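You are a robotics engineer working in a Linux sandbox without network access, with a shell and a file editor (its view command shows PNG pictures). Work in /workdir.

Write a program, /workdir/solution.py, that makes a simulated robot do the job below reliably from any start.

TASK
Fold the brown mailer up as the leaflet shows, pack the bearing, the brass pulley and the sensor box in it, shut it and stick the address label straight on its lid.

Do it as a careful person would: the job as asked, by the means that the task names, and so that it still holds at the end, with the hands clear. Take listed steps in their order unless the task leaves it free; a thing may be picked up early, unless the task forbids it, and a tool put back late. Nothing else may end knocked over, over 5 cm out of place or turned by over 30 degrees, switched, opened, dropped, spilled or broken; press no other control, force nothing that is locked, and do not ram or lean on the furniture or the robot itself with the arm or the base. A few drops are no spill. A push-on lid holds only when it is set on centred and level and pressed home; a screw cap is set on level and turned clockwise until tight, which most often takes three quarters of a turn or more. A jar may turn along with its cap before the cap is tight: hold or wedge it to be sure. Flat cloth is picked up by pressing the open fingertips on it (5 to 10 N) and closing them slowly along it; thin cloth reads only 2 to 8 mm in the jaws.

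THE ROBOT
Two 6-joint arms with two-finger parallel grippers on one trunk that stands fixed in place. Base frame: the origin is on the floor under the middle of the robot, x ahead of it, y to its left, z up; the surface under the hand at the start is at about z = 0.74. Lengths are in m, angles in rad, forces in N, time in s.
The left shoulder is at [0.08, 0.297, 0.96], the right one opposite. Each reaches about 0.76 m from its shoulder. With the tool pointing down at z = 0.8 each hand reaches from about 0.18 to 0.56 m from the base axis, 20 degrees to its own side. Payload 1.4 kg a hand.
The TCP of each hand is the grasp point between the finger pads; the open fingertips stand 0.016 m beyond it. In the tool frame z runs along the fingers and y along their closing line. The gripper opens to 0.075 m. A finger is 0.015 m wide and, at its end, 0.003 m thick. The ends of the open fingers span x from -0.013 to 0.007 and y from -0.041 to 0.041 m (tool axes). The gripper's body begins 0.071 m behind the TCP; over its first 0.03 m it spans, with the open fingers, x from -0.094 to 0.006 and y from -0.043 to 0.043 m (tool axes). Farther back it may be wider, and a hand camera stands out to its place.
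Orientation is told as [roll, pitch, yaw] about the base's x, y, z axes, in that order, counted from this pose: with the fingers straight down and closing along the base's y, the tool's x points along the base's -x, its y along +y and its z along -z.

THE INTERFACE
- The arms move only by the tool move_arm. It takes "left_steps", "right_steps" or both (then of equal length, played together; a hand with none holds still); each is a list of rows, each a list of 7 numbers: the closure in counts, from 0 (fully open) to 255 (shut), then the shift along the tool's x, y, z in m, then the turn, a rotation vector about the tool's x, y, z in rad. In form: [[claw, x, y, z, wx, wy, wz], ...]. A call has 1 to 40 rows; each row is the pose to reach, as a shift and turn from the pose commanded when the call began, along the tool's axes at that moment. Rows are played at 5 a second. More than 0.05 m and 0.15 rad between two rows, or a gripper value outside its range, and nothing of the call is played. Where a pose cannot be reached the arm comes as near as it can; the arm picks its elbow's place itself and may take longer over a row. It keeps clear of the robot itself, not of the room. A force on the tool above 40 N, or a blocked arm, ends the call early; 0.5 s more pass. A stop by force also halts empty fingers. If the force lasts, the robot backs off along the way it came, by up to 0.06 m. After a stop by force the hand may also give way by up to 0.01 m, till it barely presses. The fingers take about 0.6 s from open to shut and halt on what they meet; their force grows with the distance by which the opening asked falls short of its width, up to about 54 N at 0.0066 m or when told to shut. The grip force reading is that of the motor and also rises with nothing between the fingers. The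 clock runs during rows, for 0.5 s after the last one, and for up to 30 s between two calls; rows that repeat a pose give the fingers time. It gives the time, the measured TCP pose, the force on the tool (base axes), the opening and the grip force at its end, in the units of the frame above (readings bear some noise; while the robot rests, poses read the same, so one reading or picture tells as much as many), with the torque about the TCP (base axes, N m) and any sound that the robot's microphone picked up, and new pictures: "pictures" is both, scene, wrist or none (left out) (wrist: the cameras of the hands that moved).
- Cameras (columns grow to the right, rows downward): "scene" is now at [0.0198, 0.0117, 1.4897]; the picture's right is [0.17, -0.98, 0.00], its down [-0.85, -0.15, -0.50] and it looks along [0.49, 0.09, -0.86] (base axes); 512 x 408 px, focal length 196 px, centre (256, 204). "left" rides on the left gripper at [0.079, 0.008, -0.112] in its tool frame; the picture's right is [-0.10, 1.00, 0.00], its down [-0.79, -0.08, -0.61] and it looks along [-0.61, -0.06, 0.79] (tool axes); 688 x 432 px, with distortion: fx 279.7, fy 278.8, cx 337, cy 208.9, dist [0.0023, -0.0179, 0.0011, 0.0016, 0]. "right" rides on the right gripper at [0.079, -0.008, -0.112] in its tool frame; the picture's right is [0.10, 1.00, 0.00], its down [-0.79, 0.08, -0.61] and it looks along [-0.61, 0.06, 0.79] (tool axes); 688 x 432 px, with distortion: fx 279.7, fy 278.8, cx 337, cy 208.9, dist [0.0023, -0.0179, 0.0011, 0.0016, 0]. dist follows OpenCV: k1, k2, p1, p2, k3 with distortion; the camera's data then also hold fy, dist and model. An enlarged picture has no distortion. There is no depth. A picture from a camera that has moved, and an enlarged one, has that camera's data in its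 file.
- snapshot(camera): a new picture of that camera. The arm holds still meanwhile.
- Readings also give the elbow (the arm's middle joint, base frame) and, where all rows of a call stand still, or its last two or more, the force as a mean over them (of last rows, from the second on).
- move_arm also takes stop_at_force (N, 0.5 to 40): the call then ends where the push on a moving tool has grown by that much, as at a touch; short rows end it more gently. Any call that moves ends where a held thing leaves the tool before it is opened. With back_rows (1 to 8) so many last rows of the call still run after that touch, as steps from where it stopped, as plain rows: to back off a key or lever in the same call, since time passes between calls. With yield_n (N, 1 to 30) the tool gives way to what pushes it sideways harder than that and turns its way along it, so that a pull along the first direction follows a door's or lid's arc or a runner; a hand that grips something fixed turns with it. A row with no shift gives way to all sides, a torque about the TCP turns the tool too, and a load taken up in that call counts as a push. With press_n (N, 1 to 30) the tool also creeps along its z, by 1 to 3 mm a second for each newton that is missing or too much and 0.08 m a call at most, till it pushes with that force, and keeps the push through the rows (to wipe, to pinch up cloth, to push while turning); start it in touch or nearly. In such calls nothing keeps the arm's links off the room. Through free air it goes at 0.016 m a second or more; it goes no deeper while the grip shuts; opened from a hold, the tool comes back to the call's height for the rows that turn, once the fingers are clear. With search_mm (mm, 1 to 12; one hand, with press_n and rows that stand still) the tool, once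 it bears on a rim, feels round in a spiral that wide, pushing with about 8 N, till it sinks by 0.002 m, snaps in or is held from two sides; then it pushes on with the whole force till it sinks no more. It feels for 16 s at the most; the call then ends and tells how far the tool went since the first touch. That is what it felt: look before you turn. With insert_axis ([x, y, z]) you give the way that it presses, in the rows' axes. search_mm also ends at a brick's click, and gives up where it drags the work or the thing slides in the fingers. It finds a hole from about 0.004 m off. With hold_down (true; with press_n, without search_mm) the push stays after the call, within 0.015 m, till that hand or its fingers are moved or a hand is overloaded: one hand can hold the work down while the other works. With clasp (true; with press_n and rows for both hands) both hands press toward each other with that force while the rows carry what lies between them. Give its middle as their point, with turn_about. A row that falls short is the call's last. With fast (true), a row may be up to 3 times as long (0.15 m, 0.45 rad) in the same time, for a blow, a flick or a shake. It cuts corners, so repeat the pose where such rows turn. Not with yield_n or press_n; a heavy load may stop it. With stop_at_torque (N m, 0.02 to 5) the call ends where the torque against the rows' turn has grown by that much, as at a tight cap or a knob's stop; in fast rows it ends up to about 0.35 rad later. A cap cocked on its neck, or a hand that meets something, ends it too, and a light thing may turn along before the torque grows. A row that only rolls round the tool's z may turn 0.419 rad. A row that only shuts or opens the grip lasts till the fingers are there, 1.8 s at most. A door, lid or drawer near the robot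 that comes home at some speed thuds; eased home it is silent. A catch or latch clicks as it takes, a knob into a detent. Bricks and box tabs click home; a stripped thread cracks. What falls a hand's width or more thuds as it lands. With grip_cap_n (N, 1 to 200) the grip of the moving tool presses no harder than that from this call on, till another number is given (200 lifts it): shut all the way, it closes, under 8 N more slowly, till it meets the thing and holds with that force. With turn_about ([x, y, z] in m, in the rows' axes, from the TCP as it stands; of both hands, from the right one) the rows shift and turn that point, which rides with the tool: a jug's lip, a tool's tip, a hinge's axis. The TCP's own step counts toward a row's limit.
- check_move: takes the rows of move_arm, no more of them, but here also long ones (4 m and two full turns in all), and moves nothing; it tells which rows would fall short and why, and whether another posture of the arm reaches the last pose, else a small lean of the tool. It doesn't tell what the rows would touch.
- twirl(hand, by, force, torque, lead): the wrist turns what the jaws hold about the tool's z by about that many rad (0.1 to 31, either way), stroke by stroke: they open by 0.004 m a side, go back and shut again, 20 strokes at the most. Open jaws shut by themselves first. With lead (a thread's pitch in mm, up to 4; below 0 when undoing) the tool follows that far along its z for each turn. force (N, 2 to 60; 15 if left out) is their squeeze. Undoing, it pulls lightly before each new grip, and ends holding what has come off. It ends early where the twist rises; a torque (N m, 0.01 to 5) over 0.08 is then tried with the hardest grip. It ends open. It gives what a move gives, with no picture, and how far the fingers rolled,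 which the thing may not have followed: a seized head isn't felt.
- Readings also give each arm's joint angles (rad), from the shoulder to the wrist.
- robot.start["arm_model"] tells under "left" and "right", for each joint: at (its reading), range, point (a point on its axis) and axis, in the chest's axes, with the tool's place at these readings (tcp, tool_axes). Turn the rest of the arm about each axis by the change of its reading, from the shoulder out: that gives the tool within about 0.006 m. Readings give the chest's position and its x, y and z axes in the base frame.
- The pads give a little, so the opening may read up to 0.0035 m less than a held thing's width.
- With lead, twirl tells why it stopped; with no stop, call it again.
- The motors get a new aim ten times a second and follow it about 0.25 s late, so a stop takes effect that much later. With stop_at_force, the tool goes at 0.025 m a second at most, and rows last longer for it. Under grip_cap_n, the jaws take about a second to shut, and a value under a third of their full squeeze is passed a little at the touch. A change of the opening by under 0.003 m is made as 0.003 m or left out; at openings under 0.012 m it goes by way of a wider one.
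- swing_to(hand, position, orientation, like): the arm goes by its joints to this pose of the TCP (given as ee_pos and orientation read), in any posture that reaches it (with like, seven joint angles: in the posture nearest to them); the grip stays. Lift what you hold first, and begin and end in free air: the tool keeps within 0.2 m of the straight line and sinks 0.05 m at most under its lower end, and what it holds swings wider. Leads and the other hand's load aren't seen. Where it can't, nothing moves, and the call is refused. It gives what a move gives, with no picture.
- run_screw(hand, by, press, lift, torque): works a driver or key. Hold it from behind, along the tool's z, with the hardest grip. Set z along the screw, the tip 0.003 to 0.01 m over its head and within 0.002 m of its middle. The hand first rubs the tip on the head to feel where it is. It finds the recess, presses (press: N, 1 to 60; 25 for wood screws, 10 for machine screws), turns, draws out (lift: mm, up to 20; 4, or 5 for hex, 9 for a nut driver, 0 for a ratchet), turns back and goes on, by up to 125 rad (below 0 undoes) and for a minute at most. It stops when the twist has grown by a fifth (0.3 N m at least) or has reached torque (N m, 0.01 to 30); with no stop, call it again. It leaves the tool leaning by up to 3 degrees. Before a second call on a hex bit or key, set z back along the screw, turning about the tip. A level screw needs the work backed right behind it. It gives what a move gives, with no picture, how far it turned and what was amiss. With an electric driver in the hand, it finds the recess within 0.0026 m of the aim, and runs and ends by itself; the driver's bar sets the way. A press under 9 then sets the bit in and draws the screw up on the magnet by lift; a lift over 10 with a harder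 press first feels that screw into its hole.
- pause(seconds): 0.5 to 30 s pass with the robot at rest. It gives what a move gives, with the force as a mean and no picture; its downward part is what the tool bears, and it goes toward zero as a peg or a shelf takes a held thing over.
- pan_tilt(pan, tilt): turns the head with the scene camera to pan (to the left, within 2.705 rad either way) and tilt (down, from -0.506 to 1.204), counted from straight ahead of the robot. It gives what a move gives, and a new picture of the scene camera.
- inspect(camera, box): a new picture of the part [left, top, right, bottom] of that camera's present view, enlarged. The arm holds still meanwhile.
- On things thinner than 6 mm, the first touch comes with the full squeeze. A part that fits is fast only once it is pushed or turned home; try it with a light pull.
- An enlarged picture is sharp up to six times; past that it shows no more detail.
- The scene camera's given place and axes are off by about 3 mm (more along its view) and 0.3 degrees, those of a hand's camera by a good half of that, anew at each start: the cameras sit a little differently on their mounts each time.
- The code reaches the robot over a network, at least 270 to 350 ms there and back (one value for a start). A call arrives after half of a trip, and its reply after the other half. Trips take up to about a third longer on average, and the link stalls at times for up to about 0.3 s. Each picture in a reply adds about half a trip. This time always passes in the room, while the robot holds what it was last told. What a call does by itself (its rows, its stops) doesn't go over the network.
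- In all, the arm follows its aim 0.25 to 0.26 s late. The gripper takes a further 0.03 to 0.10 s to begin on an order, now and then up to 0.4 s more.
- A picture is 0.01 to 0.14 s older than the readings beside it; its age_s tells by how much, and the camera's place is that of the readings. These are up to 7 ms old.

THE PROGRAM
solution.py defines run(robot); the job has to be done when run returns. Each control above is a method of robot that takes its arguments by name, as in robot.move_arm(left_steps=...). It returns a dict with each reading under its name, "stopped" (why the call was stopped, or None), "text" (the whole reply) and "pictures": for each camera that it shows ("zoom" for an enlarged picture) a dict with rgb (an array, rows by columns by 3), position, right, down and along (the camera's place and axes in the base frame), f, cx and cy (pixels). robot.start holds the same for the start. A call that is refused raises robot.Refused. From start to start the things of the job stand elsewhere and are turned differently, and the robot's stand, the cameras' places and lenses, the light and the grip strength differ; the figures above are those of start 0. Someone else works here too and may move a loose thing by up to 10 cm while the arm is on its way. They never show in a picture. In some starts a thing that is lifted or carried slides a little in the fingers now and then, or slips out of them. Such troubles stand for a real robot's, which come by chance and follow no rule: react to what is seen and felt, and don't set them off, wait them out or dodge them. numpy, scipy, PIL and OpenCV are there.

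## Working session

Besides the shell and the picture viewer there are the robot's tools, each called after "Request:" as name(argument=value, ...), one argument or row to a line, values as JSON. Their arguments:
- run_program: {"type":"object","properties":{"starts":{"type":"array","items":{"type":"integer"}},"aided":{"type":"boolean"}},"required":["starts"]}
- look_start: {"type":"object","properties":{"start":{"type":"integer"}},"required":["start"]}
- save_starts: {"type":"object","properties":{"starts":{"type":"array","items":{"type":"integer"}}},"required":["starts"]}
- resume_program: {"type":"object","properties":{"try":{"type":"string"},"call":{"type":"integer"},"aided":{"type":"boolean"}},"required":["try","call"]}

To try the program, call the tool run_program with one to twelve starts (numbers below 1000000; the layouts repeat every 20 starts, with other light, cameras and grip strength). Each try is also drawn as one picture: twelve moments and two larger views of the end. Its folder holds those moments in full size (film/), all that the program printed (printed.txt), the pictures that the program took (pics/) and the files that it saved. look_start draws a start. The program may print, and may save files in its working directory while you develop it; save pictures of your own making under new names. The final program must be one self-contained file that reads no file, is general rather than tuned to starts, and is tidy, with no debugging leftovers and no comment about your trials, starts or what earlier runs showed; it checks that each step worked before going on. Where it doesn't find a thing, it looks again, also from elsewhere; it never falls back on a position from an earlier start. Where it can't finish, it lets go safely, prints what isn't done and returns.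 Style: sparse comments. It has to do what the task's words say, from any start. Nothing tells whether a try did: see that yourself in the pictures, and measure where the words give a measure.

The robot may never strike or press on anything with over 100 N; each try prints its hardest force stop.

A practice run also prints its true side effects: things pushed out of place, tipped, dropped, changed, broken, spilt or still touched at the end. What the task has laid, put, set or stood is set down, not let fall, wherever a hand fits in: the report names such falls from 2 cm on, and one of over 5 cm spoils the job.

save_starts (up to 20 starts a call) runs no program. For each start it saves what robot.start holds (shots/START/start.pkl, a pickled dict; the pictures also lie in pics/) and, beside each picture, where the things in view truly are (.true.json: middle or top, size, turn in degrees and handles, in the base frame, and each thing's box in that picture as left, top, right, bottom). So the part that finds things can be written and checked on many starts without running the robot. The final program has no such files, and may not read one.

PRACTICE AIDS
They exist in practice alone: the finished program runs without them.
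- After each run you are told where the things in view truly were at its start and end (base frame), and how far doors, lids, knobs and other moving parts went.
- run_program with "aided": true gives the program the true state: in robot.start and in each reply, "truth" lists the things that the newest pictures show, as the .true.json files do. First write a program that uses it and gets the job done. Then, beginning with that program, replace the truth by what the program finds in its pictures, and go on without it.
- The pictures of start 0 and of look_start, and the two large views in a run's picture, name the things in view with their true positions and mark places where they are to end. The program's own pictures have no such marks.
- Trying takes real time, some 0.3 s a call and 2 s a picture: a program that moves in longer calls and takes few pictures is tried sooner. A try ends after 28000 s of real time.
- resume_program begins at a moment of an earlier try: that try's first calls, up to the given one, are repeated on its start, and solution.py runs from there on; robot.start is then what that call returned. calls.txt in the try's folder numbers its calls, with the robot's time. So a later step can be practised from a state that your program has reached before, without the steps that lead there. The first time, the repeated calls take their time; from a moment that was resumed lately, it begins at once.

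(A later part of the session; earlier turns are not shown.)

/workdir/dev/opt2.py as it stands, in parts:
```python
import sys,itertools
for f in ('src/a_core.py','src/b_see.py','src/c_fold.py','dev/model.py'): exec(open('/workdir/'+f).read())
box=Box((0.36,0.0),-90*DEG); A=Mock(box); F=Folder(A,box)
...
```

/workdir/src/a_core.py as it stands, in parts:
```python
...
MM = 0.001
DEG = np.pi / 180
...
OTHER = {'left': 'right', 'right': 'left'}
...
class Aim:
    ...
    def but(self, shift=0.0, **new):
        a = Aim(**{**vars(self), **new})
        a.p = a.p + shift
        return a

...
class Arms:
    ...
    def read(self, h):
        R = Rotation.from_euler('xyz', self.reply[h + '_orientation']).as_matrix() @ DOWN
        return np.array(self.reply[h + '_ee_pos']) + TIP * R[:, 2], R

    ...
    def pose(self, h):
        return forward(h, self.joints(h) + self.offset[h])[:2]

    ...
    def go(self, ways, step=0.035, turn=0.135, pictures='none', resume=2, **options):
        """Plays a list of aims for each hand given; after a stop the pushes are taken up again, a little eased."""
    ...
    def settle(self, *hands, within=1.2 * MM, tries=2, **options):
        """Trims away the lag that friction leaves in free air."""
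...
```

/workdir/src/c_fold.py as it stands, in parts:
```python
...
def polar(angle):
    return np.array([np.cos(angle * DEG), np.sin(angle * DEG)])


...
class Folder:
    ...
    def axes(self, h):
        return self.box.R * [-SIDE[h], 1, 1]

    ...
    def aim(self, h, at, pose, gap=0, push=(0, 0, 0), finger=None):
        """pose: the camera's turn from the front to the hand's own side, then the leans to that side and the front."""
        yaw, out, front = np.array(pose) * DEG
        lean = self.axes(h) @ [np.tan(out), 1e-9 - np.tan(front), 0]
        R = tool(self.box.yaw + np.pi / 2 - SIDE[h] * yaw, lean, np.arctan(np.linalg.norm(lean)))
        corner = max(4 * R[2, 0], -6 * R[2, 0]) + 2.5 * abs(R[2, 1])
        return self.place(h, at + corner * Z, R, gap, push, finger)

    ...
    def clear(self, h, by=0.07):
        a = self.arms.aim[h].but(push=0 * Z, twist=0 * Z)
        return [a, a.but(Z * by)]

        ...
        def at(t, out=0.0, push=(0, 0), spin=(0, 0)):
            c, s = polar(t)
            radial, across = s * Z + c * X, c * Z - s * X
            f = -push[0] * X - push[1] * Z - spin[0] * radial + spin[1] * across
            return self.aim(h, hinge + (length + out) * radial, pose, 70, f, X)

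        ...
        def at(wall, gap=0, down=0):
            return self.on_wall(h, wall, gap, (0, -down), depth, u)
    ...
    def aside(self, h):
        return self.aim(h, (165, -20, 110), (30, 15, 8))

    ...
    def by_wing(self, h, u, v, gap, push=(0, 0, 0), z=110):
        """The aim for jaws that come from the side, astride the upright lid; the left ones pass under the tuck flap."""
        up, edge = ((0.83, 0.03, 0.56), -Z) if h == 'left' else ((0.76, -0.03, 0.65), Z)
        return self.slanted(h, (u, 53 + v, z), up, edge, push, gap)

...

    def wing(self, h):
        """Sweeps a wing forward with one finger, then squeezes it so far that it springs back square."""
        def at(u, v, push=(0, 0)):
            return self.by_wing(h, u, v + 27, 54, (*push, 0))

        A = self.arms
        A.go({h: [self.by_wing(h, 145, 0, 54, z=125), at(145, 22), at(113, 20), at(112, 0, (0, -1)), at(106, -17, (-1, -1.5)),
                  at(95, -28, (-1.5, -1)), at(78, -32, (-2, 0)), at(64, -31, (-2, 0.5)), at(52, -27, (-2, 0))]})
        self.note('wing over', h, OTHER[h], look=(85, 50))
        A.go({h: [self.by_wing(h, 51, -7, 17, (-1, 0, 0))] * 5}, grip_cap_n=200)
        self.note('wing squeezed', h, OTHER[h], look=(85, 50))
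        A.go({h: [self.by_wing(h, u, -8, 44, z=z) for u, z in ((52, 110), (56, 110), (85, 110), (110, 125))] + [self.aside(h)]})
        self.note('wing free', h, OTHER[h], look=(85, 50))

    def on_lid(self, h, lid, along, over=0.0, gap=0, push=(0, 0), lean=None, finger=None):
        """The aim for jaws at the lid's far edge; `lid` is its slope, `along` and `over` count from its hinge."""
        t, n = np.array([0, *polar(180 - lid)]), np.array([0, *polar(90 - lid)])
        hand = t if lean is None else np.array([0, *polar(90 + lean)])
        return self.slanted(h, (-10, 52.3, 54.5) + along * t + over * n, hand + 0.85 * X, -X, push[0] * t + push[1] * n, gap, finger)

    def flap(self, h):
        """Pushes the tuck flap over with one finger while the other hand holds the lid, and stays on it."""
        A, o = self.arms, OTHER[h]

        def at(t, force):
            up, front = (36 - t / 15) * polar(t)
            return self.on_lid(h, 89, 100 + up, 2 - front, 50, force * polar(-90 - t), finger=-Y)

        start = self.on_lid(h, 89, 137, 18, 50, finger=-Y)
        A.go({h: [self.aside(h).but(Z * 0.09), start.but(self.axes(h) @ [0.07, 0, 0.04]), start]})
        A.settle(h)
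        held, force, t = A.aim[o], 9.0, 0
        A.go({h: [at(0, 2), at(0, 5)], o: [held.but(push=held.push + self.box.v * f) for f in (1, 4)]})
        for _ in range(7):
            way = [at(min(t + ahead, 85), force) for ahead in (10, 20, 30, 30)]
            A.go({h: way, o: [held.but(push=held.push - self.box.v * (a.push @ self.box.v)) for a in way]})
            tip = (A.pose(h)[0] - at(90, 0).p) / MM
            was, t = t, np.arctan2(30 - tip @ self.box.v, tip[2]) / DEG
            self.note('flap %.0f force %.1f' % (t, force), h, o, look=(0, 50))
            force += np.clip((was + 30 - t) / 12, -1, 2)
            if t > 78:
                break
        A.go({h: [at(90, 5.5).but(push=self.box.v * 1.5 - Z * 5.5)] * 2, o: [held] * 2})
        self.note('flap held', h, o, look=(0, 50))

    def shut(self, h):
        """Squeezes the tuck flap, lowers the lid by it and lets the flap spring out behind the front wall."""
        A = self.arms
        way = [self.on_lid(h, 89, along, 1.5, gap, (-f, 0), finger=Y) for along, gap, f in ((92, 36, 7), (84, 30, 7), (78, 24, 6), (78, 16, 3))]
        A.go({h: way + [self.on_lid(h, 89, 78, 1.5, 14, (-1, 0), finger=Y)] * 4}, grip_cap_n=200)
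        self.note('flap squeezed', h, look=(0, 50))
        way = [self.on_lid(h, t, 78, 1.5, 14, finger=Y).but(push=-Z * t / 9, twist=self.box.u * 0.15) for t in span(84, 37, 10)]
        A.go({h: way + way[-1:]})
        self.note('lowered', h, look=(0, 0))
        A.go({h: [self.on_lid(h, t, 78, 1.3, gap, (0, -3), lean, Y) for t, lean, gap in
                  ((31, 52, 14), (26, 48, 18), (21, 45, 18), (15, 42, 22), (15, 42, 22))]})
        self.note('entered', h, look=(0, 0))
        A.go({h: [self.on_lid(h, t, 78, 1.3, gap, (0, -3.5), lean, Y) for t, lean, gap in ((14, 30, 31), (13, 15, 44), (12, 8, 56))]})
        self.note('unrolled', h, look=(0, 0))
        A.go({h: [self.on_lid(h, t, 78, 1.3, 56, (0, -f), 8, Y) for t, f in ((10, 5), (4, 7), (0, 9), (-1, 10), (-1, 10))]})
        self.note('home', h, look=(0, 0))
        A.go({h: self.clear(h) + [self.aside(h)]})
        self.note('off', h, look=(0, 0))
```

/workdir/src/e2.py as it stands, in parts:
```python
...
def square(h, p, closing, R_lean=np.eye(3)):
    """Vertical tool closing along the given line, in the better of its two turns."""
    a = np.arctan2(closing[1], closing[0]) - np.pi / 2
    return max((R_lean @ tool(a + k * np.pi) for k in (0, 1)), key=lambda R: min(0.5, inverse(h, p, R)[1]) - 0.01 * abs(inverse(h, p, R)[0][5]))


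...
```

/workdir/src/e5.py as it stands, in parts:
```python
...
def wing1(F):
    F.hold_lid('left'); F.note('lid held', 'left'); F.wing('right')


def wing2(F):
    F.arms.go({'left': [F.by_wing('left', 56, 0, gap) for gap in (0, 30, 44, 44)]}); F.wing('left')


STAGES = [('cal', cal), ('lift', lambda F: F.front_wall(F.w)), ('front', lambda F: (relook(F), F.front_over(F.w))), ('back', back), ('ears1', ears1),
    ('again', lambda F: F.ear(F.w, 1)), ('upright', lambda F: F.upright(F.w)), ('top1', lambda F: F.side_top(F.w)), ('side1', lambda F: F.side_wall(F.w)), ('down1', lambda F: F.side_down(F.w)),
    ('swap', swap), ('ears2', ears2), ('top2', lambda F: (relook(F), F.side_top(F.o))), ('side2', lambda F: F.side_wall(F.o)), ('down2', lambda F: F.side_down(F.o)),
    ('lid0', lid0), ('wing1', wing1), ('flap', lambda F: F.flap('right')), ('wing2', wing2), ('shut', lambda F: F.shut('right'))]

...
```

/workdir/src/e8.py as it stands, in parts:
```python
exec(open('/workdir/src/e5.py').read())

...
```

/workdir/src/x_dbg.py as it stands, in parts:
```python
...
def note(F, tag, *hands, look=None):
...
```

```bash
cd /workdir; ./lg 067; ./wz 067 s 5 0.6 -10:
```

```text
## 067_start1
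resumed wing1 mismatch 0.0003 358.1 358.1
160 [367] flap 44 force 9.0: r [-15 54 176] err [-5 -6 -5] gap 49 F [-2 8 5] l [ 58 54 104] err [ 2 1 -5] gap 2 F [ 1 -7 6]
 bw=89.7 fw=89 liw=95 llw=3.2 low=90 lwt=84 lid=6 rlw=86 rwt=86 tf=36 | [0.409, 0.019, 0.742] yaw -95.0 tilt 0 (L 95.8)
163 [370] flap 83 force 8.0: r [-14 48 155] err [-4 0 -5] gap 50 F [-1 2 6] l [ 57 53 104] err [ 1 0 -5] gap 2 F [ 1 -2 6]
 bw=89.9 fw=89 liw=95 llw=3.1 low=90 lwt=84 lid=5 rlw=86 rwt=86 tf=91 | [0.409, 0.019, 0.741] yaw -95.0 tilt 0 (L 95.1)
165 [372] flap held: r [-11 55 152] err [-1 7 1] gap 50 F [0 1 6] l [ 57 53 104] err [ 1 0 -5] gap 2 F [-1 0 6]
 bw=90.0 fw=89 liw=95 llw=2.9 low=90 lwt=84 lid=4.4 rlw=86 rwt=86 tf=104 | [0.41, 0.018, 0.742] yaw -94.0 tilt 0 (L 94.0)
== after flap call 167 real 41
169 [379] wing over: l [ 53 56 112] err [1 3 4] gap 54 F [ 2 0 -1] r [ 0 47 145] err [10 -1 -7] gap 50 F [ 0 -1 5]
 bw=91.4 lfe=89 liw=95 low=90 lwt=84 lid=10 rlw=85 rwt=86 tf=110 | [0.419, -0.003, 0.741] yaw -71.0 tilt 0 (fw 89.4) (L 101.0)
171 [382] wing squeezed: l [ 50 46 107] err [-1 0 -2] gap 17 F [ 2 0 -1] r [ -1 47 145] err [ 9 0 -7] gap 50 F [ 0 -1 5]
 bw=91.4 lfe=89 liw=95 low=90 lwt=84 lid=10 rlw=85 rwt=86 tf=110 | [0.42, -0.003, 0.741] yaw -71.0 tilt 0 (fw 89.4) (L 100.4)
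173 [388] wing free: l [165 -20 110] err [ 0 0 -1] gap 0 F [ 0 2 -1] r [ -1 48 145] err [ 9 0 -6] gap 50 F [ 2 -1 5]
 bw=91.4 liw=95 low=90 lwt=84 lid=9 riw=93 rlw=85 rwt=86 tf=111 | [0.421, -0.003, 0.741] yaw -64.0 tilt 0 (L 99.3)
== after wing2 call 175 real 71
!! stopped in row 8 (right hand): the held thing left the tool; the commanded pose is now the 7 of 9 []
177 [394] flap squeezed: r [ -8 44 129] err [ 2 -2 0] gap 14 F [ 1 -2 0]
 bw=91.2 liw=95 low=90 lwt=84 lid=6 riw=93 rlw=85 rwt=86 tf=158 | [0.413, 0.011, 0.741] yaw -81.0 tilt 0 (L 96.9)
179 [398] lowered: r [ -3 -13 88] err [ 7 0 -6] gap 14 F [0 2 3]
 bw=91.5 fw=90 llw=-5 lwt=86 lid=54 rfe=89 riw=93 rlw=88 rwt=86 tf=163 | [0.4, 0.006, 0.741] yaw -83.0 tilt 0 (L 144.9)
181 [401] entered: r [ -8 -27 73] err [2 4 8] gap 21 F [ 1 -2 5]
 bw=91.4 fw=90 llw=-10 lwt=93 lid=68 rfe=89 riw=93 rlw=88 rwt=86 tf=152 | [0.396, 0.011, 0.741] yaw -83.0 tilt 0 (L 158.8)
183 [404] unrolled: r [-11 -45 70] err [-1 7 5] gap 57 F [-1 2 4]
 bw=91.4 fw=89 llw=-11 lwt=95 lid=72 rfe=89 riw=93 rlw=88 rwt=86 tf=102 | [0.383, 0.016, 0.741] yaw -82.0 tilt 0 (L 163.6)
185 [407] home: r [ -9 -51 56] err [1 2 8] gap 57 F [ 4 -1 17]
 bw=91.4 fw=89 liw=84 lwt=95 lid=86 rfe=89 riw=93 rlw=89 rwt=86 tf=95 | [0.382, 0.016, 0.741] yaw -82.0 tilt 0
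187 [411] off: r [164 -21 110] err [-1 -1 1] gap 0 F [ 1 -2 0]
 llw=-9 lwt=95 lid=48 rbe=89 rfe=89 riw=93 rlw=88 row=90 rwt=86 tf=96 | [0.399, -0.03, 0.742] yaw -86.0 tilt 0 (bw 91.1) (fw 89.4) (L 139.5)
== after shut call 189 real 123
```

View /tmp/m.png

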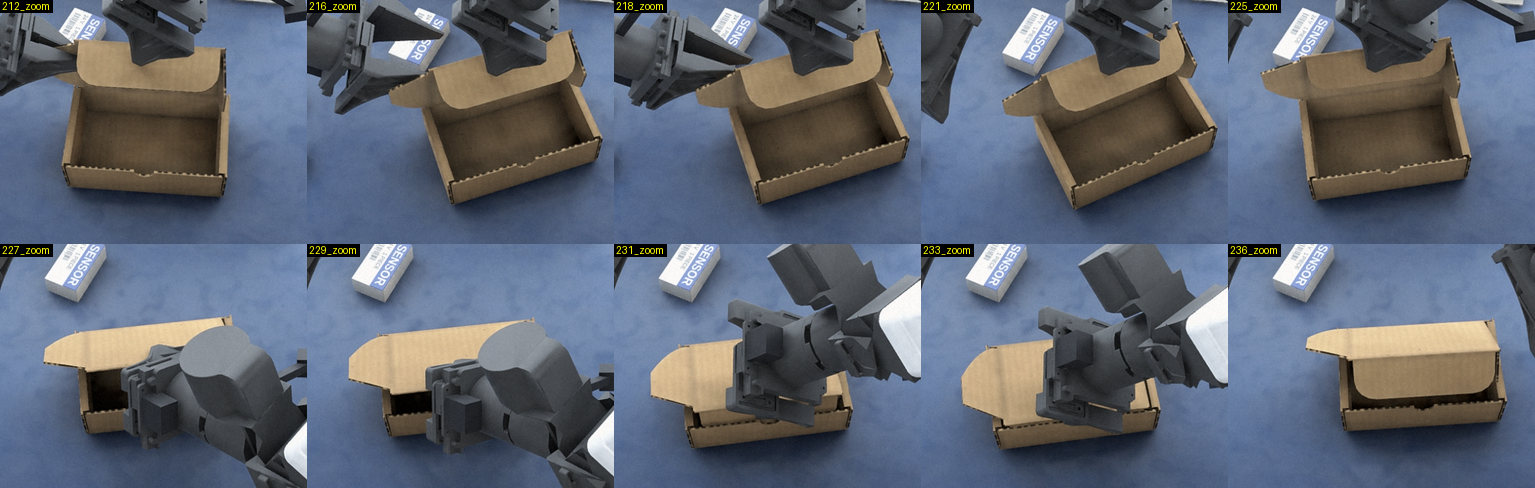

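```bash
cd /workdir; python3 - <<'E'
s=open('src/c_fold.py').read()
a=s.index("    def wing(self, h):")
b=s.index("    def on_lid(")
s=s[:a]+'''    def sweep_wing(self, h, *path):
        return [self.by_wing(h, u, v + 27, 54, (-inward, -forward, 0)) for u, v, inward, forward in path]

    def turn_wing(self, h):
        """Sweeps a wing forward with one finger till it stands nearly square."""
        path = (145, 22, 0, 0), (113, 20, 0, 0), (112, 0, 0, 1), (106, -17, 1, 1.5), (95, -28, 1.5, 1), (86, -31, 1.5, 0.3)
        self.arms.go({h: [self.by_wing(h, 145, 0, 54, z=125)] + self.sweep_wing(h, *path)})
        self.note('wing half', h, OTHER[h], look=(85, 50))

    def crease_wing(self, h):
        """Pushes the wing on and squeezes it so far that it springs back square."""
        A = self.arms
        A.go({h: self.sweep_wing(h, (78, -32, 2, 0), (64, -31, 2, -0.5), (52, -27, 2, 0))})
        self.note('wing over', h, OTHER[h], look=(85, 50))
        A.go({h: [self.by_wing(h, 51, -7, 17, (-1, 0, 0))] * 5}, grip_cap_n=200)
        self.note('wing squeezed', h, OTHER[h], look=(85, 50))
        A.go({h: [self.by_wing(h, u, -8, 44, z=z) for u, z in ((52, 110), (56, 110), (85, 110), (110, 125))] + [self.aside(h)]})
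        self.note('wing free', h, OTHER[h], look=(85, 50))

'''+s[b:]
s=s.replace('''        A.go({h: [at(90, 5.5).but(push=self.box.v * 1.5 - Z * 5.5)] * 2, o: [held] * 2})
        self.note('flap held', h, o, look=(0, 50))
''','''        A.go({h: self.squeeze_flap(h), o: [held]}, grip_cap_n=200)
        self.note('flap held', h, o, look=(0, 50))

    def squeeze_flap(self, h):
        return [self.on_lid(h, 89, along, 1.5, gap, (-f, 0), finger=Y) for along, gap, f in
                ((92, 36, 7), (84, 30, 7), (78, 24, 6), (78, 14, 4), (78, 14, 3), (78, 14, 3), (78, 14, 3))]

    def last_wing(self, h):
        """Folds the second wing; the other hand holds the lid by the tuck flap and lets that rise out of the way."""
        A, o = self.arms, OTHER[h]
        A.go({h: [self.by_wing(h, u, 0, gap) for u, gap in ((56, 0), (56, 13), (56, 13), (90, 13), (135, 30))]})
        self.turn_wing(h)
        A.go({o: [self.on_lid(o, 89, along, 2, gap, (-f, 0), finger=Y) for along, gap, f in
                  ((78, 14, 0), (82, 36, 0), (92, 36, 0), (104, 36, 0), (100, 36, 2), (98, 36, 4))]})
        self.note('flap up', h, o, look=(0, 50))
        self.crease_wing(h)
''')
a=s.index("        way = [self.on_lid(h, 89, along, 1.5, gap, (-f, 0), finger=Y) for along, gap, f in ((92, 36, 7), (84, 30, 7), (78, 24, 6), (78, 16, 3))]")
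b=s.index("        self.note('flap squeezed'")
s=s[:a]+"        A.go({h: self.squeeze_flap(h)})\n"+s[b:]
s=s.replace("        A.go({h: self.clear(h) + [self.aside(h)]})\n        self.note('off'","        A.go({h: self.clear(h, 0.12) + [self.aside(h).but(Z * 0.08)]})\n        self.note('off'")
open('src/c_fold.py','w').write(s)
s=open('src/e5.py').read()
s=s.replace("F.wing('right')","F.turn_wing('right'); F.crease_wing('right')")
a=s.index("def wing2(F):"); b=s.index("STAGES")
s=s[:a]+"def wing2(F):\n    F.last_wing('left')\n\n\n"+s[b:]
open('src/e5.py','w').write(s)
E
./mk e5
```

```text
smoke ok: == after shut call 207 real 13
```

Request:
resume_program(
  try="064_start1",
  call=156,
  aided=true,
)

```text
start 1: the program ran to its end; ended at 427 s after 40 calls; force stops 0; side effects: none; picture: runs/068_start1/film.png
truly, at the start (base frame, m): brown mailer middle [0.371, -0.027, 0.741], turned -99.0 degrees; bearing middle [0.399, 0.262, 0.749], turned -117.0 degrees; brown mailer inside top [0.375, -0.028, 0.743], turned -99.0 degrees; brass pulley middle [0.486, 0.278, 0.753], turned -111.0 degrees; sensor box middle [0.547, 0.114, 0.753], turned 149.0 degrees; address label middle [0.46, -0.329, 0.815], turned -91.0 degrees; brown mailer right front ear middle [0.278, -0.121, 0.741], turned to -0.0 degrees (shut 90.0, open 0.0); brown mailer right outer wall middle [0.353, -0.141, 0.741], turned to -0.0 degrees (shut 90.0, open 0.0); brown mailer right wall top middle [0.348, -0.17, 0.741], turned to -0.0 degrees (shut 90.0, open 0.0); brown mailer front wall middle [0.294, -0.015, 0.741], turned to 0.0 degrees (shut 90.0, open 0.0); brown mailer right inner wall middle [0.343, -0.199, 0.741], turned to -0.0 degrees (shut 90.0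, open 0.0); brown mailer right back ear middle [0.43, -0.145, 0.741], turned to 0.0 degrees (shut 90.0, open 0.0); brown mailer left front ear middle [0.313, 0.091, 0.741], turned to -0.0 degrees (shut 90.0, open 0.0); brown mailer back wall middle [0.448, -0.04, 0.741], turned to -0.0 degrees (shut 90.0, open 0.0); brown mailer left inner wall middle [0.399, 0.144, 0.741], turned to -0.0 degrees (shut 90.0, open 0.0); brown mailer left wall top middle [0.394, 0.116, 0.741], turned to -0.0 degrees (shut 90.0, open 0.0)
truly, at the end (base frame, m): brown mailer middle [0.39, 0.016, 0.741], turned -83.0 degrees; bearing middle [0.399, 0.262, 0.749], turned -117.0 degrees; brown mailer inside top [0.394, 0.016, 0.743], turned -83.0 degrees; brass pulley middle [0.486, 0.278, 0.753], turned -111.0 degrees; sensor box middle [0.561, 0.112, 0.753], turned 155.0 degrees; address label middle [0.46, -0.329, 0.815], turned -91.0 degrees; brown mailer left lid wing middle [0.411, 0.115, 0.842], turned to -0.2 degrees (shut 90.0, open 0.0); brown mailer left wall top middle [0.38, 0.101, 0.795], turned to 84.6 degrees (shut 90.0, open 0.0); brown mailer left outer wall middle [0.379, 0.104, 0.768], turned to 89.5 degrees (shut 90.0, open 0.0); brown mailer left inner wall middle [0.38, 0.097, 0.769], turned to 94.6 degrees (shut 90.0, open 0.0); brown mailer right lid wing middle [0.414, -0.06, 0.835], turned to 85.5 degrees (shut 90.0, open 0.0); brown mailer right wall top middle [0.4, -0.069, 0.795], turned to 85.7 degrees (shut 90.0, open 0.0); brown mailer tuck flap middle [0.385, 0.015, 0.879], turned to 92.8 degrees (shut 90.0, open 0.0); brown mailer lid middle [0.423, 0.02, 0.841], turned to 19.6 degrees (shut 90.0, open 0.0); brown mailer right front ear middle [0.371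, -0.072, 0.767], turned to 89.4 degrees (shut 90.0, open 0.0); brown mailer right outer wall middle [0.4, -0.072, 0.768], turned to 89.5 degrees (shut 90.0, open 0.0)
truly, parts that move: brown mailer right front ear turns from 90 (shut) to 0 (open) degrees: -0 at the start, -0 to 89.4 on the way, 89.4 at the end; brown mailer right outer wall turns from 90 (shut) to 0 (open) degrees: -0 at the start, -0 to 89.5 on the way, 89.5 at the end; brown mailer right wall top turns from 90 (shut) to 0 (open) degrees: -0 at the start, -0 to 85.9 on the way, 85.7 at the end; brown mailer front wall turns from 90 (shut) to 0 (open) degrees: 0 at the start, 0 to 89.6 on the way, 89.6 at the end; brown mailer right inner wall turns from 90 (shut) to 0 (open) degrees: -0 at the start, -0 to 93.5 on the way, 93.5 at the end; brown mailer right back ear turns from 90 (shut) to 0 (open) degrees: 0 at the start, 0 to 89.4 on the way, 89.4 at the end; brown mailer left front ear turns from 90 (shut) to 0 (open) degrees: -0 at the start, -0 to 89.4 on the way, 89.4 at the end; brown mailer back wall turns from 90 (shut) to 0 (open) degrees: -0 at the start, -0 to 91.5 on the way, 91.1 at the end
```

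```bash
cd /workdir; ./lg 068; ./wz 068 s 5 0.6 -12:
```

```text
## 068_start1
resumed wing1 mismatch 0.0003 358.1 358.1
161 [368] flap 47 force 9.0: r [-15 52 175] err [-5 -8 -6] gap 49 F [1 3 3] l [ 57 53 104] err [ 1 0 -5] gap 2 F [ 2 -9 6]
 bw=89.8 fw=89 liw=95 llw=3.2 low=90 lwt=84 lid=6 rlw=86 rwt=86 tf=36 | [0.408, 0.02, 0.742] yaw -95.0 tilt 0 (L 96.3)
164 [371] flap 84 force 8.0: r [-14 48 155] err [-4 0 -4] gap 50 F [0 1 6] l [ 57 52 104] err [ 1 -1 -5] gap 2 F [ 0 -3 6]
 bw=89.9 fw=89 liw=95 llw=3.2 low=90 lwt=84 lid=5 rlw=86 rwt=86 tf=93 | [0.409, 0.019, 0.741] yaw -95.0 tilt 0 (L 95.1)
166 [374] flap held: r [-11 46 134] err [-1 0 5] gap 15 F [ 0 -2 4] l [ 56 52 104] err [ 0 -1 -5] gap 2 F [0 0 6]
 bw=90.8 liw=95 llw=2.1 low=90 lwt=85 lid=3.1 rbe=89 rlw=86 rwt=86 tf=152 | [0.41, 0.018, 0.741] yaw -93.0 tilt 0 (L 94.0)
== after flap call 168 real 51
170 [381] wing half: l [ 86 50 108] err [ 0 1 -1] gap 54 F [2 4 0] r [ -6 38 131] err [ 4 -7 2] gap 14 F [ 1 -1 5]
 bw=90.9 lfe=89 liw=95 llw=4.4 low=90 lwt=85 lid=4.2 rlw=85 rwt=86 tf=157 | [0.405, 0.002, 0.741] yaw -78.0 tilt 0 (fw 89.4) (L 95.1)
172 [383] flap up: l [ 85 49 108] err [-1 0 -1] gap 54 F [1 2 0] r [ -3 25 138] err [ 7 -9 -11] gap 36 F [0 0 3]
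 bw=90.9 lfe=89 liw=95 low=90 lwt=85 lid=4.9 rlw=85 rwt=86 tf=120 | [0.404, 0.001, 0.741] yaw -76.0 tilt 0 (fw 89.4) (L 95.8)
174 [386] wing over: l [ 49 52 110] err [-3 -1 1] gap 54 F [2 0 0] r [ -1 24 137] err [ 9 -11 -12] gap 36 F [ 1 -3 1]
 bw=90.9 lfe=89 liw=95 low=90 lwt=85 lid=4.3 rlw=85 rwt=86 tf=122 | [0.402, -0.004, 0.741] yaw -75.0 tilt 0 (fw 89.4) (L 95.1)
176 [388] wing squeezed: l [ 49 45 107] err [-2 -1 -2] gap 17 F [ 0 1 -1] r [ -2 24 137] err [ 8 -11 -12] gap 36 F [0 0 3]
 bw=90.9 lfe=89 liw=95 low=90 lwt=85 lid=4.4 rlw=85 rwt=86 tf=122 | [0.402, -0.004, 0.741] yaw -75.0 tilt 0 (fw 89.4) (L 95.1)
178 [394] wing free: l [164 -20 110] err [-1 0 0] gap 0 F [-1 3 0] r [ -1 23 136] err [ 9 -12 -13] gap 36 F [ 0 -1 3]
 bw=91.0 fw=90 liw=95 low=90 lwt=85 lid=4.4 rlw=85 rwt=86 tf=123 | [0.401, -0.005, 0.741] yaw -74.0 tilt 0 (L 95.1)
== after wing2 call 180 real 97
181 [398] flap squeezed: r [ -2 34 115] err [ 8 -12 -14] gap 14 F [ 1 -2 1]
 bw=91.1 liw=95 lwt=85 rbe=89 riw=93 rlw=85 rwt=86 tf=165 | [0.396, 0.003, 0.742] yaw -85.0 tilt 0 (L 92.9)
183 [402] lowered: r [ 4 -22 78] err [ 14 -8 -16] gap 14 F [ 1 -1 4]
 bw=91.5 fw=90 liw=95 lwt=85 lid=46 riw=93 rlw=87 rwt=86 tf=166 | [0.366, -0.004, 0.741] yaw -86.0 tilt 0 (L 137.0)
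185 [406] entered: r [ -4 -26 76] err [ 6 5 11] gap 21 F [ 0 -2 7]
 bw=91.4 fw=90 liw=95 lwt=85 lid=43 riw=93 rlw=87 rwt=86 tf=156 | [0.363, 0.004, 0.741] yaw -84.0 tilt 0 (L 134.2)
187 [409] unrolled: r [-11 -29 83] err [-1 23 18] gap 56 F [ 2 -2 10]
 bw=91.2 fw=90 liw=95 low=90 lwt=85 lid=25 rlw=86 rwt=86 tf=112 | [0.37, 0.006, 0.742] yaw -75.0 tilt 0 (L 115.5)
!! stopped in row 5 (right hand): the arm was blocked; the commanded pose is now the measured 4 of 5 []
!! stopped in row 6 (right hand): the arm was blocked; the commanded pose is now the measured 5 of 6 []
!! stopped in row 6 (right hand): the arm was blocked; the commanded pose is now the measured 5 of 6 []
191 [417] home: r [-28 -1 94] err [0 0 0] gap 56 F [0 0 0]
 bw=91.1 fw=90 liw=95 low=90 lwt=85 lid=23 rlw=86 rwt=86 tf=97 | [0.393, 0.017, 0.741] yaw -82.0 tilt 0 (L 113.7)
193 [422] off: r [166 -26 181] err [ 1 -6 -7] gap 0 F [ 2 -6 -2]
 liw=95 low=90 lwt=85 lid=20 rfe=89 rlw=86 row=90 rwt=86 tf=93 | [0.39, 0.016, 0.741] yaw -83.0 tilt 0 (fw 89.4) (L 110.4)
== after shut call 195 real 153
```

View /tmp/m.png

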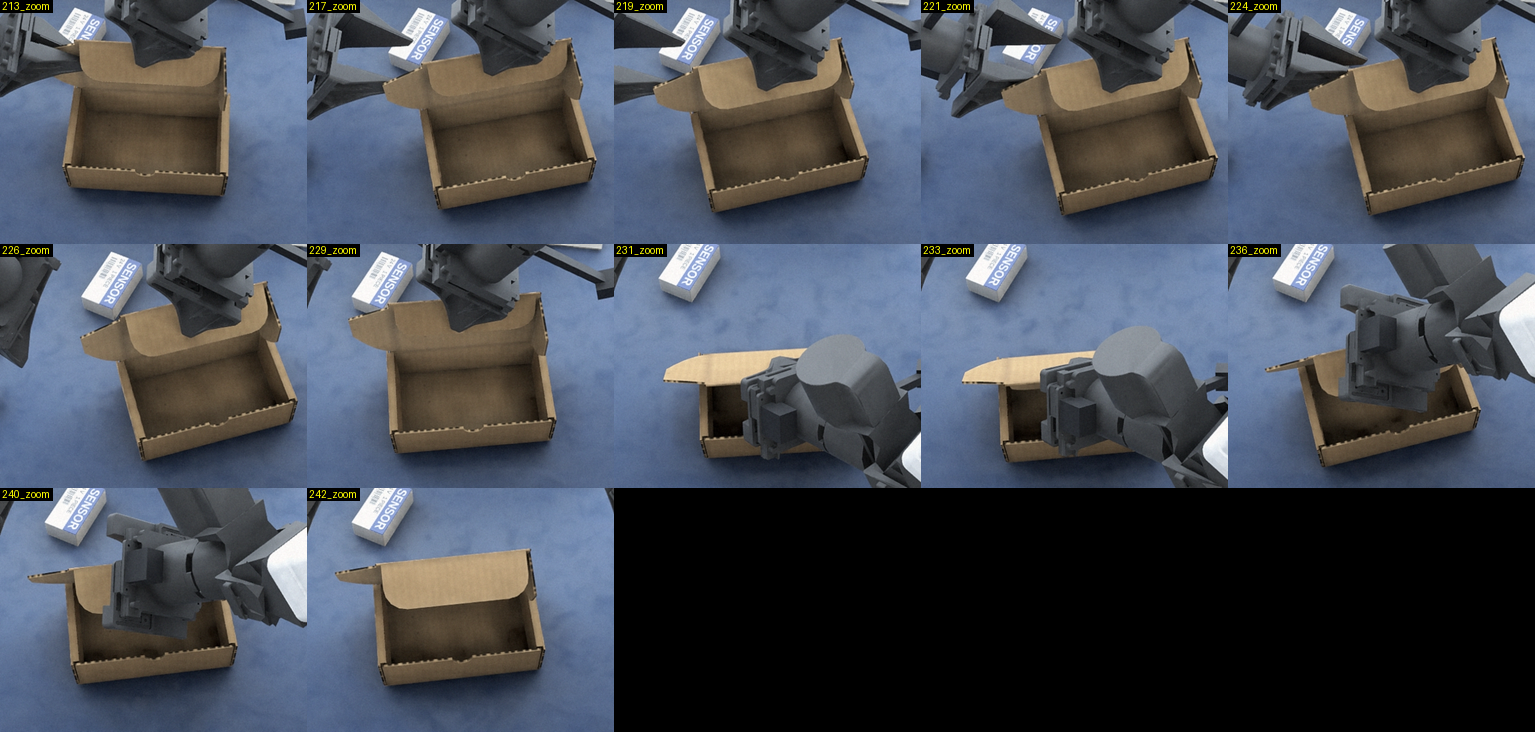

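```bash
cd /workdir; python3 - <<'E'
s=open('src/c_fold.py').read()
a=s.index("    def sweep_wing(")
b=s.index("    def on_lid(")
s=s[:a]+'''    def wing(self, h):
        """Sweeps a wing forward with one finger till it is inside the jaws."""
        path = (145, 22, 0, 0), (113, 20, 0, 0), (112, 0, 0, 1), (108, -18, 1, 2), (96, -30, 1.5, 1.5), (78, -33, 2, 0), (64, -31, 2, -0.5), (52, -27, 2, 0)
        self.arms.go({h: [self.by_wing(h, 145, 0, 54, z=125)] + [self.by_wing(h, u, v + 27, 54, (-inward, -forward, 0)) for u, v, inward, forward in path]})
        self.note('wing over', h, OTHER[h], look=(85, 50))

    def first_wing(self, h):
        """Squeezes the wing so far that it springs back square."""
        A = self.arms
        self.wing(h)
        A.go({h: [self.by_wing(h, 51, -7, 17, (-1, 0, 0))] * 5}, grip_cap_n=200)
        A.go({h: [self.by_wing(h, u, -8, 44, z=z) for u, z in ((52, 110), (56, 110), (85, 110), (110, 125))] + [self.aside(h)]})
        self.note('wing free', h, OTHER[h], look=(85, 50))

    def last_wing(self, h):
        """Folds the second wing while the other hand holds the tuck flap, then holds the lid through it."""
        A, o = self.arms, OTHER[h]
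        way = [self.aside(o).but(Z * 0.09)] + [self.on_lid(o, 89, along, 0, gap) for along, gap in ((165, 36), (112, 36))]
        A.go({o: way + [self.on_lid(o, 89, 112)] * 5 + [self.on_lid(o, 89, 112, push=(-8, 0))]})
        self.note('flap pinched', h, o, look=(0, 50))
        A.go({h: [self.by_wing(h, 56, 0, gap) for gap in (0, 30, 44, 44)]})
        self.wing(h)
        A.go({h: [self.by_wing(h, 51, -7, 17, (-1, 0, 0))] * 2 + [self.by_wing(h, 52, -1.3, 0)] * 4 + [self.by_wing(h, 52, -1.3, 0, (0, 0, -7))]})
        self.note('wing squeezed', h, o, look=(85, 50))
        A.go({o: [self.on_lid(o, 89, along, 0, gap) for along, gap in ((112, 0), (112, 30), (112, 30), (165, 30))]})

'''+s[b:]
a=s.index("    def last_wing(self, h):\n        \"\"\"Folds the second wing; the other")
b=s.index("    def shut(")
s=s[:a]+s[b:]
s=s.replace("A.go({h: [self.aside(h).but(Z * 0.09), start.but(self.axes(h) @ [0.07, 0, 0.04]), start]})","A.go({h: [start.but(Z * 0.028), start]})")
s=s.replace("        A.go({h: self.squeeze_flap(h)})\n","""        o = OTHER[h]
        A.go({o: [self.by_wing(o, u, -5, gap) for u, gap in ((52, 0), (52, 14), (52, 14), (75, 16), (100, 20), (135, 20))] + [self.aside(o)]})
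""")
s=s.replace("((92, 36, 7), (84, 30, 7), (78, 24, 6), (78, 14, 4), (78, 14, 3), (78, 14, 3), (78, 14, 3))","((92, 36, 7), (84, 30, 7), (78, 24, 6), (78, 16, 4), (78, 16, 2), (78, 16, 1), (78, 16, 1))")
s=s.replace("[self.on_lid(h, t, 78, 1.5, 14, finger=Y).but(push=-Z * t / 9, twist=self.box.u * 0.15)","[self.on_lid(h, t, 78, 1.5, 16, finger=Y).but(push=-Z * 4, twist=self.box.u * 0.15)")
s=s.replace("((31, 52, 14), (26, 48, 18), (21, 45, 18), (15, 42, 22), (15, 42, 22))","((31, 52, 16), (26, 48, 19), (21, 45, 19), (15, 42, 22), (15, 42, 22))")
open('src/c_fold.py','w').write(s)
s=open('src/e5.py').read()
s=s.replace("F.turn_wing('right'); F.crease_wing('right')","F.first_wing('right')")
s=s.replace("('flap', lambda F: F.flap('right')), ('wing2', wing2)","('wing2', wing2), ('flap', lambda F: F.flap('right'))")
open('src/e5.py','w').write(s)
E
./mk e5
```

```text
smoke ok: == after shut call 200 real 13
```

Request:
resume_program(
  try="064_start1",
  call=156,
  aided=true,
)

```text
start 1: the program ran to its end; ended at 419 s after 33 calls; force stops 0; side effects: none; picture: runs/069_start1/film.png
truly, at the start (base frame, m): brown mailer middle [0.371, -0.027, 0.741], turned -99.0 degrees; bearing middle [0.399, 0.262, 0.749], turned -117.0 degrees; brown mailer inside top [0.375, -0.028, 0.743], turned -99.0 degrees; brass pulley middle [0.486, 0.278, 0.753], turned -111.0 degrees; sensor box middle [0.547, 0.114, 0.753], turned 149.0 degrees; address label middle [0.46, -0.329, 0.815], turned -91.0 degrees; brown mailer right front ear middle [0.278, -0.121, 0.741], turned to -0.0 degrees (shut 90.0, open 0.0); brown mailer right outer wall middle [0.353, -0.141, 0.741], turned to -0.0 degrees (shut 90.0, open 0.0); brown mailer right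 wall top middle [0.348, -0.17, 0.741], turned to -0.0 degrees (shut 90.0, open 0.0); brown mailer front wall middle [0.294, -0.015, 0.741], turned to 0.0 degrees (shut 90.0, open 0.0); brown mailer right inner wall middle [0.343, -0.199, 0.741], turned to -0.0 degrees (shut 90.0, open 0.0); brown mailer right back ear middle [0.43, -0.145, 0.741], turned to 0.0 degrees (shut 90.0, open 0.0); brown mailer left front ear middle [0.313, 0.091, 0.741], turned to -0.0 degrees (shut 90.0, open 0.0); brown mailer back wall middle [0.448, -0.04, 0.741], turned to -0.0 degrees (shut 90.0, open 0.0); brown mailer left inner wall middle [0.399, 0.144, 0.741], turned to -0.0 degrees (shut 90.0, open 0.0); brown mailer left wall top middle [0.394, 0.116, 0.741], turned to -0.0 degrees (shut 90.0, open 0.0)
truly, at the end (base frame, m): brown mailer middle [0.407, 0.024, 0.741], turned -86.0 degrees; bearing middle [0.399, 0.262, 0.749], turned -117.0 degrees; brown mailer inside top [0.411, 0.024, 0.743], turned -86.0 degrees; brass pulley middle [0.486, 0.278, 0.753], turned -111.0 degrees; sensor box middle [0.561, 0.112, 0.753], turned 155.0 degrees; address label middle [0.46, -0.329, 0.815], turned -91.0 degrees; brown mailer left wall top middle [0.401, 0.109, 0.795], turned to 84.6 degrees (shut 90.0, open 0.0); brown mailer left lid wing middle [0.402, 0.096, 0.811], turned to 103.3 degrees (shut 90.0, open 0.0); brown mailer left outer wall middle [0.401, 0.112, 0.768], turned to 89.5 degrees (shut 90.0, open 0.0); brown mailer left inner wall middle [0.402, 0.105, 0.769], turned to 94.6 degrees (shut 90.0, open 0.0); brown mailer right lid wing middle [0.412, -0.054, 0.81], turned to 87.6 degrees (shut 90.0, open 0.0); brown mailer tuck flap middle [0.362, 0.021, 0.871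], turned to -3.9 degrees (shut 90.0, open 0.0); brown mailer lid middle [0.419, 0.025, 0.825], turned to 51.7 degrees (shut 90.0, open 0.0); brown mailer right wall top middle [0.413, -0.061, 0.795], turned to 85.8 degrees (shut 90.0, open 0.0); brown mailer front wall middle [0.356, 0.02, 0.768], turned to 90.3 degrees (shut 90.0, open 0.0); brown mailer right front ear middle [0.384, -0.063, 0.766], turned to 89.4 degrees (shut 90.0, open 0.0)
truly, parts that move: brown mailer right front ear turns from 90 (shut) to 0 (open) degrees: -0 at the start, -0 to 89.4 on the way, 89.4 at the end; brown mailer right outer wall turns from 90 (shut) to 0 (open) degrees: -0 at the start, -0 to 89.5 on the way, 89.5 at the end; brown mailer right wall top turns from 90 (shut) to 0 (open) degrees: -0 at the start, -0 to 85.9 on the way, 85.8 at the end; brown mailer front wall turns from 90 (shut) to 0 (open) degrees: 0 at the start, 0 to 90.3 on the way, 90.3 at the end; brown mailer right inner wall turns from 90 (shut) to 0 (open) degrees: -0 at the start, -0 to 93.4 on the way, 93.4 at the end; brown mailer right back ear turns from 90 (shut) to 0 (open) degrees: 0 at the start, 0 to 89.4 on the way, 89.4 at the end; brown mailer left front ear turns from 90 (shut) to 0 (open) degrees: -0 at the start, -0 to 89.4 on the way, 89.4 at the end; brown mailer back wall turns from 90 (shut) to 0 (open) degrees: -0 at the start, -0 to 90.8 on the way, 90.6 at the end
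```

```bash
cd /workdir; ./lg 069; ./wz 069 s 6 0.5 -12:
```

```text
## 069_start1
resumed wing1 mismatch 0.0003 358.1 358.1
157 [364] flap pinched: l [ 57 51 104] err [ 1 -2 -5] gap 2 F [-1 -1 5] r [ -6 54 163] err [4 3 0] gap 2 F [-1 1 9]
 bw=89.7 fw=89 liw=95 low=90 lwt=84 rlw=86 rwt=86 | [0.407, 0.017, 0.742] yaw -92.0 tilt 0 (L 90.6)
161 [371] wing over: l [ 50 50 109] err [-2 -3 0] gap 54 F [ 2 -4 0] r [ -7 51 163] err [3 1 0] gap 2 F [0 1 9]
 bw=89.9 fw=89 liw=95 llw=138 low=90 lwt=84 rlw=86 rwt=86 | [0.404, 0.015, 0.742] yaw -90.0 tilt 0 (L 90.0)
163 [374] wing squeezed: l [ 50 46 105] err [-2 -5 -4] gap 5 F [0 0 6] r [ -7 52 163] err [3 1 0] gap 2 F [ 0 1 10]
 bw=90.2 fw=90 liw=95 llw=172 low=90 lwt=84 rlw=86 rwt=86 | [0.404, 0.015, 0.742] yaw -90.0 tilt 1 (L 90.0)
== after wing2 call 165 real 59
169 [383] flap 63 force 9.0: r [-10 39 171] err [ 0 -21 -10] gap 49 F [1 0 2] l [ 51 51 104] err [-1 -1 -4] gap 6 F [-1 -7 5]
 bw=90.2 fw=90 lfe=89 liw=95 llw=172 low=90 lwt=84 lid=8 rlw=86 tf=67 | [0.409, 0.016, 0.745] yaw -91.0 tilt 4 (L 94.6)
171 [386] flap 83 force 8.0: r [ -1 39 156] err [ 9 -9 2] gap 50 F [ 3 -5 9] l [ 52 57 105] err [ 0 5 -4] gap 5 F [0 4 4]
 bw=90.3 fw=90 liw=95 llw=172 low=90 lwt=84 lid=2.3 rlw=86 rwt=86 tf=31 | [0.419, 0.017, 0.742] yaw -89.0 tilt 0 (L 92.3)
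173 [389] flap held: r [ -5 53 157] err [ 5 8 28] gap 16 F [ 4 -3 7] l [ 51 55 105] err [-1 4 -4] gap 5 F [-1 2 7]
 bw=90.8 fw=90 liw=95 llw=172 low=90 lwt=85 rlw=86 rwt=86 tf=18 | [0.419, 0.017, 0.742] yaw -89.0 tilt 0 (L 92.9)
== after flap call 175 real 100
176 [397] flap squeezed: r [-12 54 157] err [-2 10 28] gap 16 F [ 3 -2 6]
 bw=90.6 liw=95 llw=104 low=90 lwt=85 rbe=89 rlw=85 rwt=86 tf=20 | [0.416, 0.022, 0.742] yaw -87.0 tilt 0 (L 90.0)
178 [401] lowered: r [ -9 -13 99] err [1 1 6] gap 16 F [0 0 4]
 fw=90 llw=103 lwt=85 lid=53 rfe=89 riw=93 rlw=88 row=90 rwt=86 tf=16 | [0.415, 0.022, 0.741] yaw -85.0 tilt 0 (L 144.4)
180 [404] entered: r [-11 -29 75] err [-1 2 9] gap 21 F [ 0 -1 4]
 fw=90 llw=103 lwt=85 lid=72 rfe=89 riw=93 rlw=88 row=90 rwt=86 tf=-18 | [0.413, 0.023, 0.741] yaw -85.0 tilt 0 (L 163.7)
182 [406] unrolled: r [ -8 -50 68] err [2 2 3] gap 56 F [1 0 3]
 fw=90 llw=103 lwt=85 lid=80 rfe=89 riw=93 rlw=88 row=90 rwt=86 tf=-24 | [0.41, 0.023, 0.741] yaw -86.0 tilt 0 (L 171.4)
184 [409] home: r [ -4 -54 54] err [ 6 -1 6] gap 57 F [ 5 -4 18]
 fw=90 llw=103 lwt=85 lid=89 rfe=89 riw=93 rlw=89 row=90 rwt=86 tf=-33 | [0.407, 0.02, 0.741] yaw -86.0 tilt 0
186 [414] off: r [164 -20 190] err [-1 0 1] gap 0 F [ 1 -3 -1]
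 fw=90 liw=95 llw=103 low=90 lwt=85 lid=52 rfe=89 rlw=88 rwt=86 tf=-3.9 | [0.407, 0.024, 0.741] yaw -86.0 tilt 0 (L 142.3)
== after shut call 188 real 164
```

View /tmp/m.png

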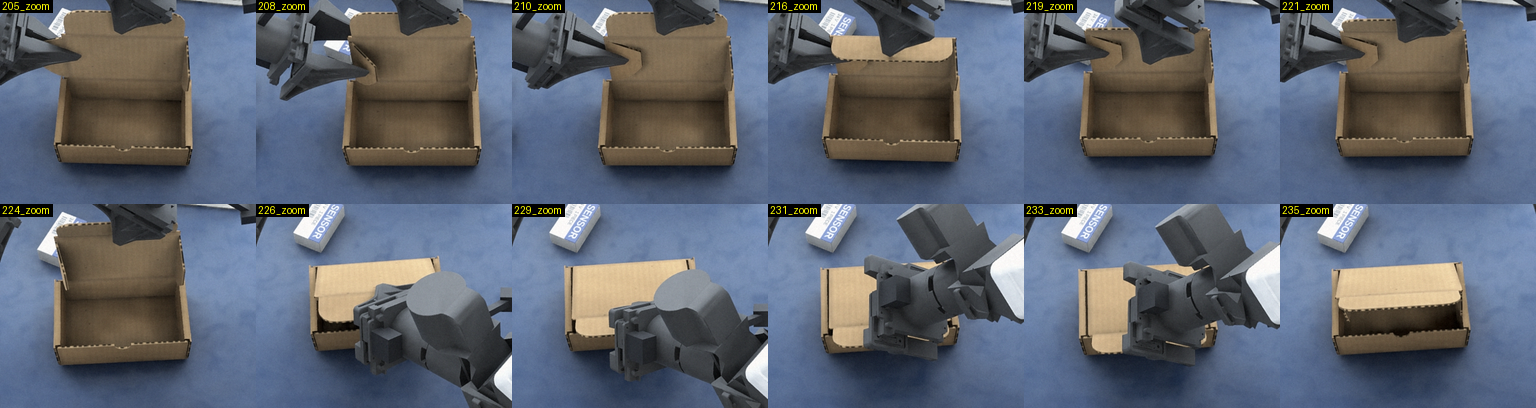

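```bash
cd /workdir; python3 - <<'E'
s=open('src/c_fold.py').read()
a=s.index("        def at(t, force):")
b=s.index("    def squeeze_flap(")
s=s[:a]+'''        def at(t, force):
            up, front = (33 - t / 12) * polar(t)
            return self.on_lid(h, 89, 100 + up, 2 - front, 50, force * polar(-90 - t) - 1.5 * polar(-t), finger=-Y)

        def against(way):
            return [held.but(push=held.push - self.box.v * f, twist=self.box.u * f * 0.06) for f in (a.push @ self.box.v for a in way)]

        start = self.on_lid(h, 89, 133, 18, 50, finger=-Y)
        A.go({h: [start.but(Z * 0.032), start]})
        A.settle(h)
        held, force, t = A.aim[o], 9.0, 0
        way = [at(0, 2), at(0, 5)]
        for _ in range(7):
            way += [at(min(t + ahead, 85), force) for ahead in (8, 16, 24, 24)]
            A.go({h: way, o: [a.but(twist=-a.twist) for a in against(way)]})
            tip = (A.pose(h)[0] - at(90, 0).p) / MM
            was, t, way = t, np.arctan2(25 - tip @ self.box.v, tip[2]) / DEG, []
            self.note('flap %.0f force %.1f' % (t, force), h, o, look=(0, 50))
            force += np.clip((was + 24 - t) / 12, -1.5, 1.5)
            if t > 75:
                break
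        A.go({h: self.squeeze_flap(h), o: [held]}, grip_cap_n=200)
        self.note('flap held', h, o, look=(0, 50))

'''+s[b:]
s=s.replace("[a.but(twist=-a.twist) for a in against(way)]","against(way)")
open('src/c_fold.py','w').write(s)
E
python3 - <<'E'
import numpy as np
# box.u=-y, box.v=+x ; flap force f<0 along v at height above the holder -> moment = z x (f v) ; holder must give opposite
u=np.array([0,-1,0]);v=np.array([1,0,0]);z=np.array([0,0,1]);f=-9
print(np.cross(z*0.06,f*v), u*f*0.06)
E
./mk e5
```

```text
[ 0.   -0.54  0.  ] [0.   0.54 0.  ]
smoke ok: == after shut call 199 real 13
```

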